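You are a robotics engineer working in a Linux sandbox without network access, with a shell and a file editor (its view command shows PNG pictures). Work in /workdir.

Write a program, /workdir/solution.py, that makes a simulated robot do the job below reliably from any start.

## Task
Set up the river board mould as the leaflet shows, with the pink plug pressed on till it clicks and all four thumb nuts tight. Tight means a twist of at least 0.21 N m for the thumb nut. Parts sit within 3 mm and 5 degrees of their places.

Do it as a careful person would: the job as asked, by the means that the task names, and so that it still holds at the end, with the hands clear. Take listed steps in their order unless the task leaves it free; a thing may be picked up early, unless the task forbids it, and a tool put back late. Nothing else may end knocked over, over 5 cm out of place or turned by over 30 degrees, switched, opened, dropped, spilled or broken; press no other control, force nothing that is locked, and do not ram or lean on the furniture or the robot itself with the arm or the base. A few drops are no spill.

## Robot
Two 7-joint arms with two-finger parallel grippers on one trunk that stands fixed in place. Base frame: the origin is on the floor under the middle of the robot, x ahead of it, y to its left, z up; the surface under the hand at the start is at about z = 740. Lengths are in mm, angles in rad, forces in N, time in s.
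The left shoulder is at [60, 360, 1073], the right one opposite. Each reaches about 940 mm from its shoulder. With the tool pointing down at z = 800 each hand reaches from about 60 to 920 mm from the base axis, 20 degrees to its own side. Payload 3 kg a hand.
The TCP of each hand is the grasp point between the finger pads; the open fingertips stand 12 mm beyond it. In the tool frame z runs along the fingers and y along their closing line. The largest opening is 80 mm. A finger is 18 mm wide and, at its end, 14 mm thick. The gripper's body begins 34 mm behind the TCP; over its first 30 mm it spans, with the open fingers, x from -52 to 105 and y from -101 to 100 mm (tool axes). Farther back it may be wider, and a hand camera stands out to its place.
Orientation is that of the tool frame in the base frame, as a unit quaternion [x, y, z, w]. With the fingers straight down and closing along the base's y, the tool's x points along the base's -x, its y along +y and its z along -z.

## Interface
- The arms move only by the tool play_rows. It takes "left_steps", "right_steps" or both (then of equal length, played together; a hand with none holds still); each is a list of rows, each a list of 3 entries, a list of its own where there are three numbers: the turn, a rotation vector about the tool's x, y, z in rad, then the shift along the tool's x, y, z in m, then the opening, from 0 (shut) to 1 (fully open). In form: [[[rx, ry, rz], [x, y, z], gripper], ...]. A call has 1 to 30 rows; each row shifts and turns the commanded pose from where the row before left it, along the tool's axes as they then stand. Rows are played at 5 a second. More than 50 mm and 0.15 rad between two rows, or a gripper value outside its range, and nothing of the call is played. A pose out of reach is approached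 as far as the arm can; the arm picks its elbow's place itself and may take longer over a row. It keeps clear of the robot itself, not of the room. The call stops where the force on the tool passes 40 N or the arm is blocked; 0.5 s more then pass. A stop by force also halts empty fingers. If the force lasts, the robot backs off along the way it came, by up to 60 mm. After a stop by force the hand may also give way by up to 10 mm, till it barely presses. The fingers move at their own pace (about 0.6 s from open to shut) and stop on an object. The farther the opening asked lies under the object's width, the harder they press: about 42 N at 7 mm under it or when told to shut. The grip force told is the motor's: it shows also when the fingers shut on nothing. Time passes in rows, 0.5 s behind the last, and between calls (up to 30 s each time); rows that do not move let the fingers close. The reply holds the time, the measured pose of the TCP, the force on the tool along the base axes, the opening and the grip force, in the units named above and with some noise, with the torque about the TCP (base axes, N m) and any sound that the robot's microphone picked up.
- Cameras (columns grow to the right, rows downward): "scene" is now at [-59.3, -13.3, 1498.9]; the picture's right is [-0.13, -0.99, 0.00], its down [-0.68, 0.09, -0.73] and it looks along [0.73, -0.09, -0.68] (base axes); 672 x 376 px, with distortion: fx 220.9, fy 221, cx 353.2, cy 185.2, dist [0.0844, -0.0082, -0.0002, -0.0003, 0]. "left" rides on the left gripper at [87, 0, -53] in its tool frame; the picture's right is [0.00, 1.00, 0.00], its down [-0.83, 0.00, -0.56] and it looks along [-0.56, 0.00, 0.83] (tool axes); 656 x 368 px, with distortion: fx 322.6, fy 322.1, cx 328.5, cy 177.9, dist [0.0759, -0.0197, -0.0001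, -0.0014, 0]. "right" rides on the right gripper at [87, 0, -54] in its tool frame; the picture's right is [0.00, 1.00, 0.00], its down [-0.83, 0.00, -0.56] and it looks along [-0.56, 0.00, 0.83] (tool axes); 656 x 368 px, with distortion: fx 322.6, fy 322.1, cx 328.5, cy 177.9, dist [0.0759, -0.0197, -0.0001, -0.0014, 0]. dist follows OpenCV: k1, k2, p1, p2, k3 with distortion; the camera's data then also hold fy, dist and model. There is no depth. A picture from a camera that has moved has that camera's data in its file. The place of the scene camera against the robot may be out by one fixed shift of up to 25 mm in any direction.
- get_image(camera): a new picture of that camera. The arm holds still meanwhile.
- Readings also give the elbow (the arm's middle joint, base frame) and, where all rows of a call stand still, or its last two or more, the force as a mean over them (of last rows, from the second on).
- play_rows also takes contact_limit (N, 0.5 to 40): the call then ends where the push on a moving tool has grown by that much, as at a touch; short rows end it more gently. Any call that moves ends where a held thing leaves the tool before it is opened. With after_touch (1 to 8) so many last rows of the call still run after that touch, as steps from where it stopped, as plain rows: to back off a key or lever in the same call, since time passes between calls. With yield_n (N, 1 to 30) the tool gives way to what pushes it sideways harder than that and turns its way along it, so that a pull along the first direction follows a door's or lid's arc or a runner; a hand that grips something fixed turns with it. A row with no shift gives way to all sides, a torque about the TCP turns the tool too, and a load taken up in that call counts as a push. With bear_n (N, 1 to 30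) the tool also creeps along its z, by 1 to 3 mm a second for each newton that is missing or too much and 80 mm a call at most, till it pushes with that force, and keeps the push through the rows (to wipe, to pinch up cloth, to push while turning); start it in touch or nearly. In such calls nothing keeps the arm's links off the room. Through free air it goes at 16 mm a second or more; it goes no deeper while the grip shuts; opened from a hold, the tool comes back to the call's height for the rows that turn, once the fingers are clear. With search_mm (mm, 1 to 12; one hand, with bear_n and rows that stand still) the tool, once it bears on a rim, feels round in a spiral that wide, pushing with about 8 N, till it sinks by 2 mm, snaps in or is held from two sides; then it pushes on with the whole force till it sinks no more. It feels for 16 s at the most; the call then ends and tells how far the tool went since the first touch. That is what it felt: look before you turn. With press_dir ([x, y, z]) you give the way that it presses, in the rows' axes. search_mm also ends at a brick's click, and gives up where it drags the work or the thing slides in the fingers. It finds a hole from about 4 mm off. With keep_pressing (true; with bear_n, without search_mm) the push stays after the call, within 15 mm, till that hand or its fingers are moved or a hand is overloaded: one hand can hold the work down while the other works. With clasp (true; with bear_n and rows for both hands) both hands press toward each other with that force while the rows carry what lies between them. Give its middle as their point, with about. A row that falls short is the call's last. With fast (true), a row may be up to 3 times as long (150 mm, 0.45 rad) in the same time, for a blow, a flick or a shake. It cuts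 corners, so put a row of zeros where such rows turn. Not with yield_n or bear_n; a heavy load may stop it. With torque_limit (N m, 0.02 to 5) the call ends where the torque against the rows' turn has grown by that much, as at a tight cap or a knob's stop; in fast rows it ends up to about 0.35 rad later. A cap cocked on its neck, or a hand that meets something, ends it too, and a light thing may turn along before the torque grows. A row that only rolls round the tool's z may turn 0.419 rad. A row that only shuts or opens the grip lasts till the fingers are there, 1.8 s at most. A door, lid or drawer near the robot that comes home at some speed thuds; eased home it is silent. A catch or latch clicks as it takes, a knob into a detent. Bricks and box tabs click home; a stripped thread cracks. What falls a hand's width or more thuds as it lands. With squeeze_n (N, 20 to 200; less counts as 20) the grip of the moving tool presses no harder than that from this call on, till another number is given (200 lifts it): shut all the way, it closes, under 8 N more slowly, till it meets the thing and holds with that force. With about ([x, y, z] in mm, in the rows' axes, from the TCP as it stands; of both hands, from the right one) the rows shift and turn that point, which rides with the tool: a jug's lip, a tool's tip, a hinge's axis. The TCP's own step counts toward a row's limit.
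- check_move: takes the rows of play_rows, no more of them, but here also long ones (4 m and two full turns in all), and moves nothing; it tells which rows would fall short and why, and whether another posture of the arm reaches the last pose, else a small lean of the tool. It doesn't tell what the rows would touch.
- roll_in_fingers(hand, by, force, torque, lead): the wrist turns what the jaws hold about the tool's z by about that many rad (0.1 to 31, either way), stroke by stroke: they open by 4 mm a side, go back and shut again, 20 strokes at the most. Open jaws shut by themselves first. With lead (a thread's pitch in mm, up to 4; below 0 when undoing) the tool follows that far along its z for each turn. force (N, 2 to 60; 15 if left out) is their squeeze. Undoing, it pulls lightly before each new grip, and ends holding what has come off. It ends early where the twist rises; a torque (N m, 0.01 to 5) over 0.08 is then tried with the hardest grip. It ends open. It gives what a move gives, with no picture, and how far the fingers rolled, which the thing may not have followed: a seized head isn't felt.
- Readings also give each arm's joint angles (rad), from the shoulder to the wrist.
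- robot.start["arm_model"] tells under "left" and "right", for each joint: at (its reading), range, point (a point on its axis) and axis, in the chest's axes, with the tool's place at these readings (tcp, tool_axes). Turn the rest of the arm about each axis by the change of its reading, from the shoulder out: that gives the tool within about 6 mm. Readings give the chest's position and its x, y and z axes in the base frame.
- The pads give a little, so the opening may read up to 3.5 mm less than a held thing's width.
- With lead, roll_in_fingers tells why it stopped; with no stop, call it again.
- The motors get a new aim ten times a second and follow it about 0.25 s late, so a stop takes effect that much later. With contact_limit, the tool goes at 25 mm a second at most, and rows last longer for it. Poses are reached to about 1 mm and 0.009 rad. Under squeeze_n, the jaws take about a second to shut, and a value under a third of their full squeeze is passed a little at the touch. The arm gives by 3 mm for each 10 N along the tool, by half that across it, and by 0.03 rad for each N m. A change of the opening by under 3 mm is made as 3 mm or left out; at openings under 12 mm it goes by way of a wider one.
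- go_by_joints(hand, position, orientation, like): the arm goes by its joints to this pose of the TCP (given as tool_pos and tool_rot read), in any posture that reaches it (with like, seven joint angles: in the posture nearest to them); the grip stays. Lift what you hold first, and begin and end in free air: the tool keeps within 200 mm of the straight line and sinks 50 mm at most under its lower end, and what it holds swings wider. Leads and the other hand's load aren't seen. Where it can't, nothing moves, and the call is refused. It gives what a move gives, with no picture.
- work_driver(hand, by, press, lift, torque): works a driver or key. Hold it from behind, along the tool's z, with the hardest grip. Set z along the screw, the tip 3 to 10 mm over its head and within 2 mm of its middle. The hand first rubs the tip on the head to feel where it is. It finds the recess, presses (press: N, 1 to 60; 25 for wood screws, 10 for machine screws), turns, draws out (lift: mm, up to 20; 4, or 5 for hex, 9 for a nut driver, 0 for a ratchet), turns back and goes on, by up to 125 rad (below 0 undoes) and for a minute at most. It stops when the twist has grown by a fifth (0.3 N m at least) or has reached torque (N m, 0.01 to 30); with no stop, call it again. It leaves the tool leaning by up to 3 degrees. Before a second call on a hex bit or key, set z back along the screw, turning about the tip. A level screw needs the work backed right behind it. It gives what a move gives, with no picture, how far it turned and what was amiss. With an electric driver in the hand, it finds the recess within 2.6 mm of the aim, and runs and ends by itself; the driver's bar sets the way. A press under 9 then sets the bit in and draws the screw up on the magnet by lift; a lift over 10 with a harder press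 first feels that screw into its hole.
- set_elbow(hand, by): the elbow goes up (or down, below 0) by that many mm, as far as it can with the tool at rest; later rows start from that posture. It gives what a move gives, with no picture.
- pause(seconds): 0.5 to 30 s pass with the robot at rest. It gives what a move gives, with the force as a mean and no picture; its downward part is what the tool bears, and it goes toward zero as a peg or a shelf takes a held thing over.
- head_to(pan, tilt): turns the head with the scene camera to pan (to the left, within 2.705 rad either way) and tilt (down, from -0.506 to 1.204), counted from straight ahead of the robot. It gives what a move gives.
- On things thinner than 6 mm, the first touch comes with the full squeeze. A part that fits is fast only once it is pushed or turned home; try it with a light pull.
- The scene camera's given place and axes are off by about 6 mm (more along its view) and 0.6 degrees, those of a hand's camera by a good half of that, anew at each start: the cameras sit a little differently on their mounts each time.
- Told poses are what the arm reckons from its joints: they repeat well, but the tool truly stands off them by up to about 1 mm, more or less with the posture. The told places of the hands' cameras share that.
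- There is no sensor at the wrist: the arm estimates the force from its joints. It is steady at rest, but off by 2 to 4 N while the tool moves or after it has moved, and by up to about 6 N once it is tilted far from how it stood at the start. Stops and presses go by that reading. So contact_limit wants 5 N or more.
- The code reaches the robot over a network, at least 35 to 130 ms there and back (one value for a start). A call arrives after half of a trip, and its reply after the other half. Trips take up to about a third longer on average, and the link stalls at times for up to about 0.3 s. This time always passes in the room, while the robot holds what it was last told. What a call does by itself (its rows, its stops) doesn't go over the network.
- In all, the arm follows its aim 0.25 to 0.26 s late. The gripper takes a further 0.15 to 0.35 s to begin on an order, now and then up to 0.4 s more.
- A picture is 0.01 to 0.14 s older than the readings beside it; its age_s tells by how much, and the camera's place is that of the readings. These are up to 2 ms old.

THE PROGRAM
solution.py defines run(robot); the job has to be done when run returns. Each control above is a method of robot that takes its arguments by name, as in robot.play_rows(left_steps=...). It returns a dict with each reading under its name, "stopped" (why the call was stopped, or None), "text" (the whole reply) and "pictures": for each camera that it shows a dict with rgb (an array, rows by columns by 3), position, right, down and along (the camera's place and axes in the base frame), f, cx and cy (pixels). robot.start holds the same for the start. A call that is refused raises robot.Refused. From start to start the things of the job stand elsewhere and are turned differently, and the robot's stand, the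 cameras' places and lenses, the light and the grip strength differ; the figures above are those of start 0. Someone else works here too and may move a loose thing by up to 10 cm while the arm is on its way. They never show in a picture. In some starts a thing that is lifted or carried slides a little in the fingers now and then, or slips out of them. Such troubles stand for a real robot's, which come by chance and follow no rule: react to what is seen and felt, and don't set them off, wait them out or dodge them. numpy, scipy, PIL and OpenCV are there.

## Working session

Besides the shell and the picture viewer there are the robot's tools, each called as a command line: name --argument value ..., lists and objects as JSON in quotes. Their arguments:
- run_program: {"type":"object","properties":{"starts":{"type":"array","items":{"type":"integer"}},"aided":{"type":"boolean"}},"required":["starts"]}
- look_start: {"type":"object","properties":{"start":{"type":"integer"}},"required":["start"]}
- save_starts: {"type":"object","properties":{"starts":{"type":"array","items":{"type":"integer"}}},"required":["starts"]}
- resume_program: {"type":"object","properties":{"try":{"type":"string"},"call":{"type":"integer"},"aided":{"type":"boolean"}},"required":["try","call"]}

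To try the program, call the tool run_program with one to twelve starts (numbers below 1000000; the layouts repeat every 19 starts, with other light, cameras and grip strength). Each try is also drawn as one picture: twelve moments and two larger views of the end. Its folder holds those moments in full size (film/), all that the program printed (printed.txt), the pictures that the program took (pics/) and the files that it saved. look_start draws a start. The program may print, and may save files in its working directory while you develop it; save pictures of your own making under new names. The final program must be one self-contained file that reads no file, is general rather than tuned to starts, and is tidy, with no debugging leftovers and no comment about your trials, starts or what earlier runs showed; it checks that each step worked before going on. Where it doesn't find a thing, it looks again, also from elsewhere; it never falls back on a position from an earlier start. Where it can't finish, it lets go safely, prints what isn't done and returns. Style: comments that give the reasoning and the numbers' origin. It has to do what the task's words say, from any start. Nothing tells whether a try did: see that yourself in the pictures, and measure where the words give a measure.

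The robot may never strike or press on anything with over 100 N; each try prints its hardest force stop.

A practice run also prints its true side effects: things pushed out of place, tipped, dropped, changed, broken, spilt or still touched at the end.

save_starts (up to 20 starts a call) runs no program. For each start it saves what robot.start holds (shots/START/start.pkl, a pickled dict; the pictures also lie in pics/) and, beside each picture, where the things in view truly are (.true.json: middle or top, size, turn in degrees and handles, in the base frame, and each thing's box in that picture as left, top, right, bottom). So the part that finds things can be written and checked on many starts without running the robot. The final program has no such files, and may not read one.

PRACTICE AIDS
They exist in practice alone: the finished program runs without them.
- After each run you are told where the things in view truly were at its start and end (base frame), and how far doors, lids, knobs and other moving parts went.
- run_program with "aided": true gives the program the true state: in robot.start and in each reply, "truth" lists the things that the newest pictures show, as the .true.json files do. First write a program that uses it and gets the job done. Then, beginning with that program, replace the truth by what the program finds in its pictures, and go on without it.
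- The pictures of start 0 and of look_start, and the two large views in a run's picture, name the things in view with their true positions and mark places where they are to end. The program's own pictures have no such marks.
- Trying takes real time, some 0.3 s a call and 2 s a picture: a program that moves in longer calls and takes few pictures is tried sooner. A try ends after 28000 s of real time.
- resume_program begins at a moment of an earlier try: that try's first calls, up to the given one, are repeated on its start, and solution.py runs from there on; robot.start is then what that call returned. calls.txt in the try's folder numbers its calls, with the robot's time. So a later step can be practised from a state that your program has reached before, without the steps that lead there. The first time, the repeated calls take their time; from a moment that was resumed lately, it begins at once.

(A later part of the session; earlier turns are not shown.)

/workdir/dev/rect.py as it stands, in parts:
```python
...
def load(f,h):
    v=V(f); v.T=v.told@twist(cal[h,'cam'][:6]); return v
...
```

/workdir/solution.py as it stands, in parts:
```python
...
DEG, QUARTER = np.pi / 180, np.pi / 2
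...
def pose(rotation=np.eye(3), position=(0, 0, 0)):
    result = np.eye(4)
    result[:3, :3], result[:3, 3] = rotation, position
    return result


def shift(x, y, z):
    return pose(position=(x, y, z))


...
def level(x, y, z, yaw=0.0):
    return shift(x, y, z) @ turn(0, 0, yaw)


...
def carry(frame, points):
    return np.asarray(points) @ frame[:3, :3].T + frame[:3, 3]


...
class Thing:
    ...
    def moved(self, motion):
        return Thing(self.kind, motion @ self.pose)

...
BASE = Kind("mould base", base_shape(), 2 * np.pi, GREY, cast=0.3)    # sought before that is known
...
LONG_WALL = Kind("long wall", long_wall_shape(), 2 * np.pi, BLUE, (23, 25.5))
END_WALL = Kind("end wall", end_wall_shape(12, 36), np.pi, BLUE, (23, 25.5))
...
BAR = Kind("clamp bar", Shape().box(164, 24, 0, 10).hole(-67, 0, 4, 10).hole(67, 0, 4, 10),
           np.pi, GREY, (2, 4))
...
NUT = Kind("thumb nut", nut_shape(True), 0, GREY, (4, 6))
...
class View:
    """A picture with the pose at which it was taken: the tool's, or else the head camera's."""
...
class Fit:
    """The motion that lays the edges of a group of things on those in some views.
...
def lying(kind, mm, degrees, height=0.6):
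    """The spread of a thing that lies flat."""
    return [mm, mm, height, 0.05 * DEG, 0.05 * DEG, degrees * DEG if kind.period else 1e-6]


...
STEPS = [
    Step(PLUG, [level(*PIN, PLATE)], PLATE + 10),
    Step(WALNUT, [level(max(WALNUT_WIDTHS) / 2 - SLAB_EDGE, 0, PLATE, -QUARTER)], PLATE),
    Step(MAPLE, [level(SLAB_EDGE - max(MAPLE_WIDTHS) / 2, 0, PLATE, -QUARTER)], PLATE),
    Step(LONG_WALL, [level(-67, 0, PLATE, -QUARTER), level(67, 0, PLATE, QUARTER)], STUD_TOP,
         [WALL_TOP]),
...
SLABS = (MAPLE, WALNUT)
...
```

```bash
cd /workdir; ls runs/063_start115/pics | tail -8; cat runs/063_start115/pics/$(ls runs/063_start115/pics | grep json | tail -1); cat > dev/k4.py <<'E'
import glob,json,sys,runpy,types,numpy as np
from PIL import Image
G=runpy.run_path('/workdir/dev/clean.py'); globals().update(G)
def view(f):
    m=json.load(open(f[:-3]+'json')); m['rgb']=np.array(Image.open(f).convert('RGB')); m.setdefault('f',m.get('fx'))
    v=View(None,m); v.riders=[]; return v
def measure(d):
    fs=sorted(glob.glob(d+'/pics/*t.png'))[-4:]; out=[]
    for f in fs:
        v=view(f); cam=v.camera; best=None
        aim=carry(cam,[0,0,225])
        for y in ((55,-55) if f in fs[:2] else (0,)):
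          dist=200 if y else 250
          for yaw in (-3,0,3):
            p=carry(cam,[0,0,dist]); fr=level(p[0],p[1],752,yaw*DEG)@shift(0,-y,0)
            mould=[Thing(BASE,fr)]+[Thing(s.kind,fr@pl) for s in STEPS for pl in s.places]
            rigid=[t for t in mould if t.kind in(BASE,LONG_WALL,END_WALL,BAR,NUT)]
            fit=Fit(rigid,[v],mould,[5,5,5,.5*DEG,.5*DEG,1.5*DEG],fr@shift(0,0,50))
            if best is None or fit.support>best[0].support: best=fit,mould
            if fit.support>.85: break
          if best[0].support>.85: break
        fit,mould=best; mould=[t.moved(fit.motion) for t in mould]
        rigid=[t for t in mould if t.kind in(BASE,LONG_WALL,END_WALL,BAR,NUT)]
        fit=Fit(rigid,[v],mould,[1,1,2,.5*DEG,.5*DEG,.3*DEG],mould[0].pose@shift(0,0,50)); mould=[t.moved(fit.motion) for t in mould]
        if fit.support<.8: continue
        r=[]
        for t in mould:
            if t.kind in SLABS:
                g=Fit([t],[v],mould,lying(t.kind,1.5,.5,.1)); r+=list((inverse(mould[0].pose)@g.pose)[:2,3])
        out.append(r)
    return np.array(out)
for d in sys.argv[1:]:
    o=measure(d)
    print(d[-12:],len(o),np.median(o,0).round(1) if len(o) else '', 'maple X',o[:,2].round(1) if len(o) else '',flush=True)
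E
cp solution.py dev/clean.py; time python3 dev/k4.py runs/063*
```

```text
578_right.json
578_right.png
580_right.json
580_right.png
582_right.json
582_right.png
584_right.json
584_right.png
{"position": [660.7, -266.0, 1019.9], "right": [-0.8658, 0.5004, 0.003], "down": [0.4581, 0.7901, 0.4072], "along": [0.2014, 0.3539, -0.9133], "f": 322.6, "cx": 328.5, "cy": 177.9, "fy": 322.1, "dist": [0.0759, -0.0197, -0.0001, -0.0014, 0], "model": "radial", "age_s": 0.11}063_start115 4 [-34.7  -0.6  32.8  -0.1] maple X [32.9 32.9 32.6 32.7]
063_start116 4 [-34.4  -0.3  34.2  -0.3] maple X [34.3 34.4 34.1 34. ]
063_start117 4 [-34.8  -0.3  34.4   0.1] maple X [34.7 34.5 34.3 34.3]
063_start118 4 [-34.2   0.3  34.4   0. ] maple X [34.5 34.6 34.2 34.3]
063_start119 4 [-34.4  -0.2  34.4  -0.1] maple X [34.6 34.5 34.2 34.4]
063_start120 4 [-35.9  -0.   34.   -0.5] maple X [34.2 34.1 34.  34. ]
063_start121 4 [-34.5  -0.2  33.5  -0. ] maple X [33.5 33.5 33.4 33.5]
063_start122 4 [-34.5  -0.5  34.4   0. ] maple X [34.4 34.4 34.3 34.3]
063_start123 4 [-34.1  -0.6  33.7   0.4] maple X [33.9 33.8 33.4 33.5]
063_start124 4 [-34.7  -0.7  33.8  -1. ] maple X [33.9 34.  33.5 33.6]
063_start125 4 [-34.9  -0.5  33.1  -0.1] maple X [33.1 33.3 32.8 33.1]
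063_start126 4 [-34.4  -0.3  33.9   0.3] maple X [34.  34.  33.8 33.8]
real	0m42.879s
user	1m8.424s
sys	0m0.551s
```

```bash
cd /workdir && wc -l solution.py && cmp solution.py dev/clean.py && echo same && python -m py_compile solution.py && echo compiles && grep -nE "open\(|pickle|imwrite|np\.save|np\.load|truth|\.save\(" solution.py; sed -n 1,80p solution.py
```

```text
2098 solution.py
same
compiles
"""Sets up the river board mould as its leaflet shows.

The hand cameras find the parts by their outlines. Each part is then taken, seen again in the
fingers together with the mould, lowered by feel and checked where it lies. After any trouble the
robot lets go, looks over the bench anew and repeats the step.
"""

import collections
import contextlib
import copy
import functools
import itertools

import cv2
import numpy as np
from numpy.linalg import inv as inverse, norm
from scipy.optimize import linear_sum_assignment
from scipy.spatial.transform import Rotation


# ---------------------------------------------------------------- geometry
# Poses are 4 x 4 matrices; lengths are in mm and angles in rad.

DEG, QUARTER = np.pi / 180, np.pi / 2
UP = np.array([0.0, 0.0, 1.0])
FAR = 35.0                                  # distances between bodies are told up to this


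def pose(rotation=np.eye(3), position=(0, 0, 0)):
    result = np.eye(4)
    result[:3, :3], result[:3, 3] = rotation, position
    return result


def shift(x, y, z):
    return pose(position=(x, y, z))


def turn(x, y, z):
    """The pose that turns by a rotation vector."""
    return pose(cv2.Rodrigues(np.array([x, y, z], float))[0])


def level(x, y, z, yaw=0.0):
    return shift(x, y, z) @ turn(0, 0, yaw)


def from_twist(twist):
    return shift(*twist[:3]) @ turn(*twist[3:])


def to_twist(frame):
    return np.r_[frame[:3, 3], Rotation.from_matrix(frame[:3, :3]).as_rotvec()]


def carry(frame, points):
    return np.asarray(points) @ frame[:3, :3].T + frame[:3, 3]


def yaw_of(frame):
    return np.arctan2(frame[1, 0] - frame[0, 1], frame[0, 0] + frame[1, 1])


def lean_of(frame):
    return np.arccos(np.clip(frame[2, 2], -1, 1))


def wrap(angle, period=2 * np.pi):
    return (angle + period / 2) % period - period / 2


def dot(a, b):
    return np.sum(a * b, axis=-1)


def unit(vectors):
    return vectors / np.maximum(norm(vectors, axis=-1, keepdims=True), 1e-9)


def rectangle(x0, x1, y0, y1):
```

```bash
cd /workdir && ls -d runs/063* && for d in runs/063*; do echo "== $d"; cat $d/printed.txt | head -30; done
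```

```text
runs/063_start115
runs/063_start116
runs/063_start117
runs/063_start118
runs/063_start119
runs/063_start120
runs/063_start121
runs/063_start122
runs/063_start123
runs/063_start124
runs/063_start125
runs/063_start126
== runs/063_start115
The mould is set up.
== runs/063_start116
The mould is set up.
== runs/063_start117
Trying again: the press block lies off its place.
Trying again: the press block lies off its place.
Trying again: the part slipped out of the right hand.
Trying again: the part slipped out of the left hand.
Trying again: the part slipped out of the right hand.
The mould is set up.
== runs/063_start118
Trying again: the long wall is not where it was.
The mould is set up.
== runs/063_start119
Trying again: the press block is not where it was.
The mould is set up.
== runs/063_start120
Trying again: the long wall is not where it was.
The mould is set up.
== runs/063_start121
Trying again: the part slipped out of the right hand.
The mould is set up.
== runs/063_start122
The mould is set up.
== runs/063_start123
Trying again: the walnut slab is not where it was.
The mould is set up.
== runs/063_start124
The mould is set up.
== runs/063_start125
The mould is set up.
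== runs/063_start126
Trying again: the part slipped out of the right hand.
Trying again: the part slipped out of the left hand.
The mould is set up.
```

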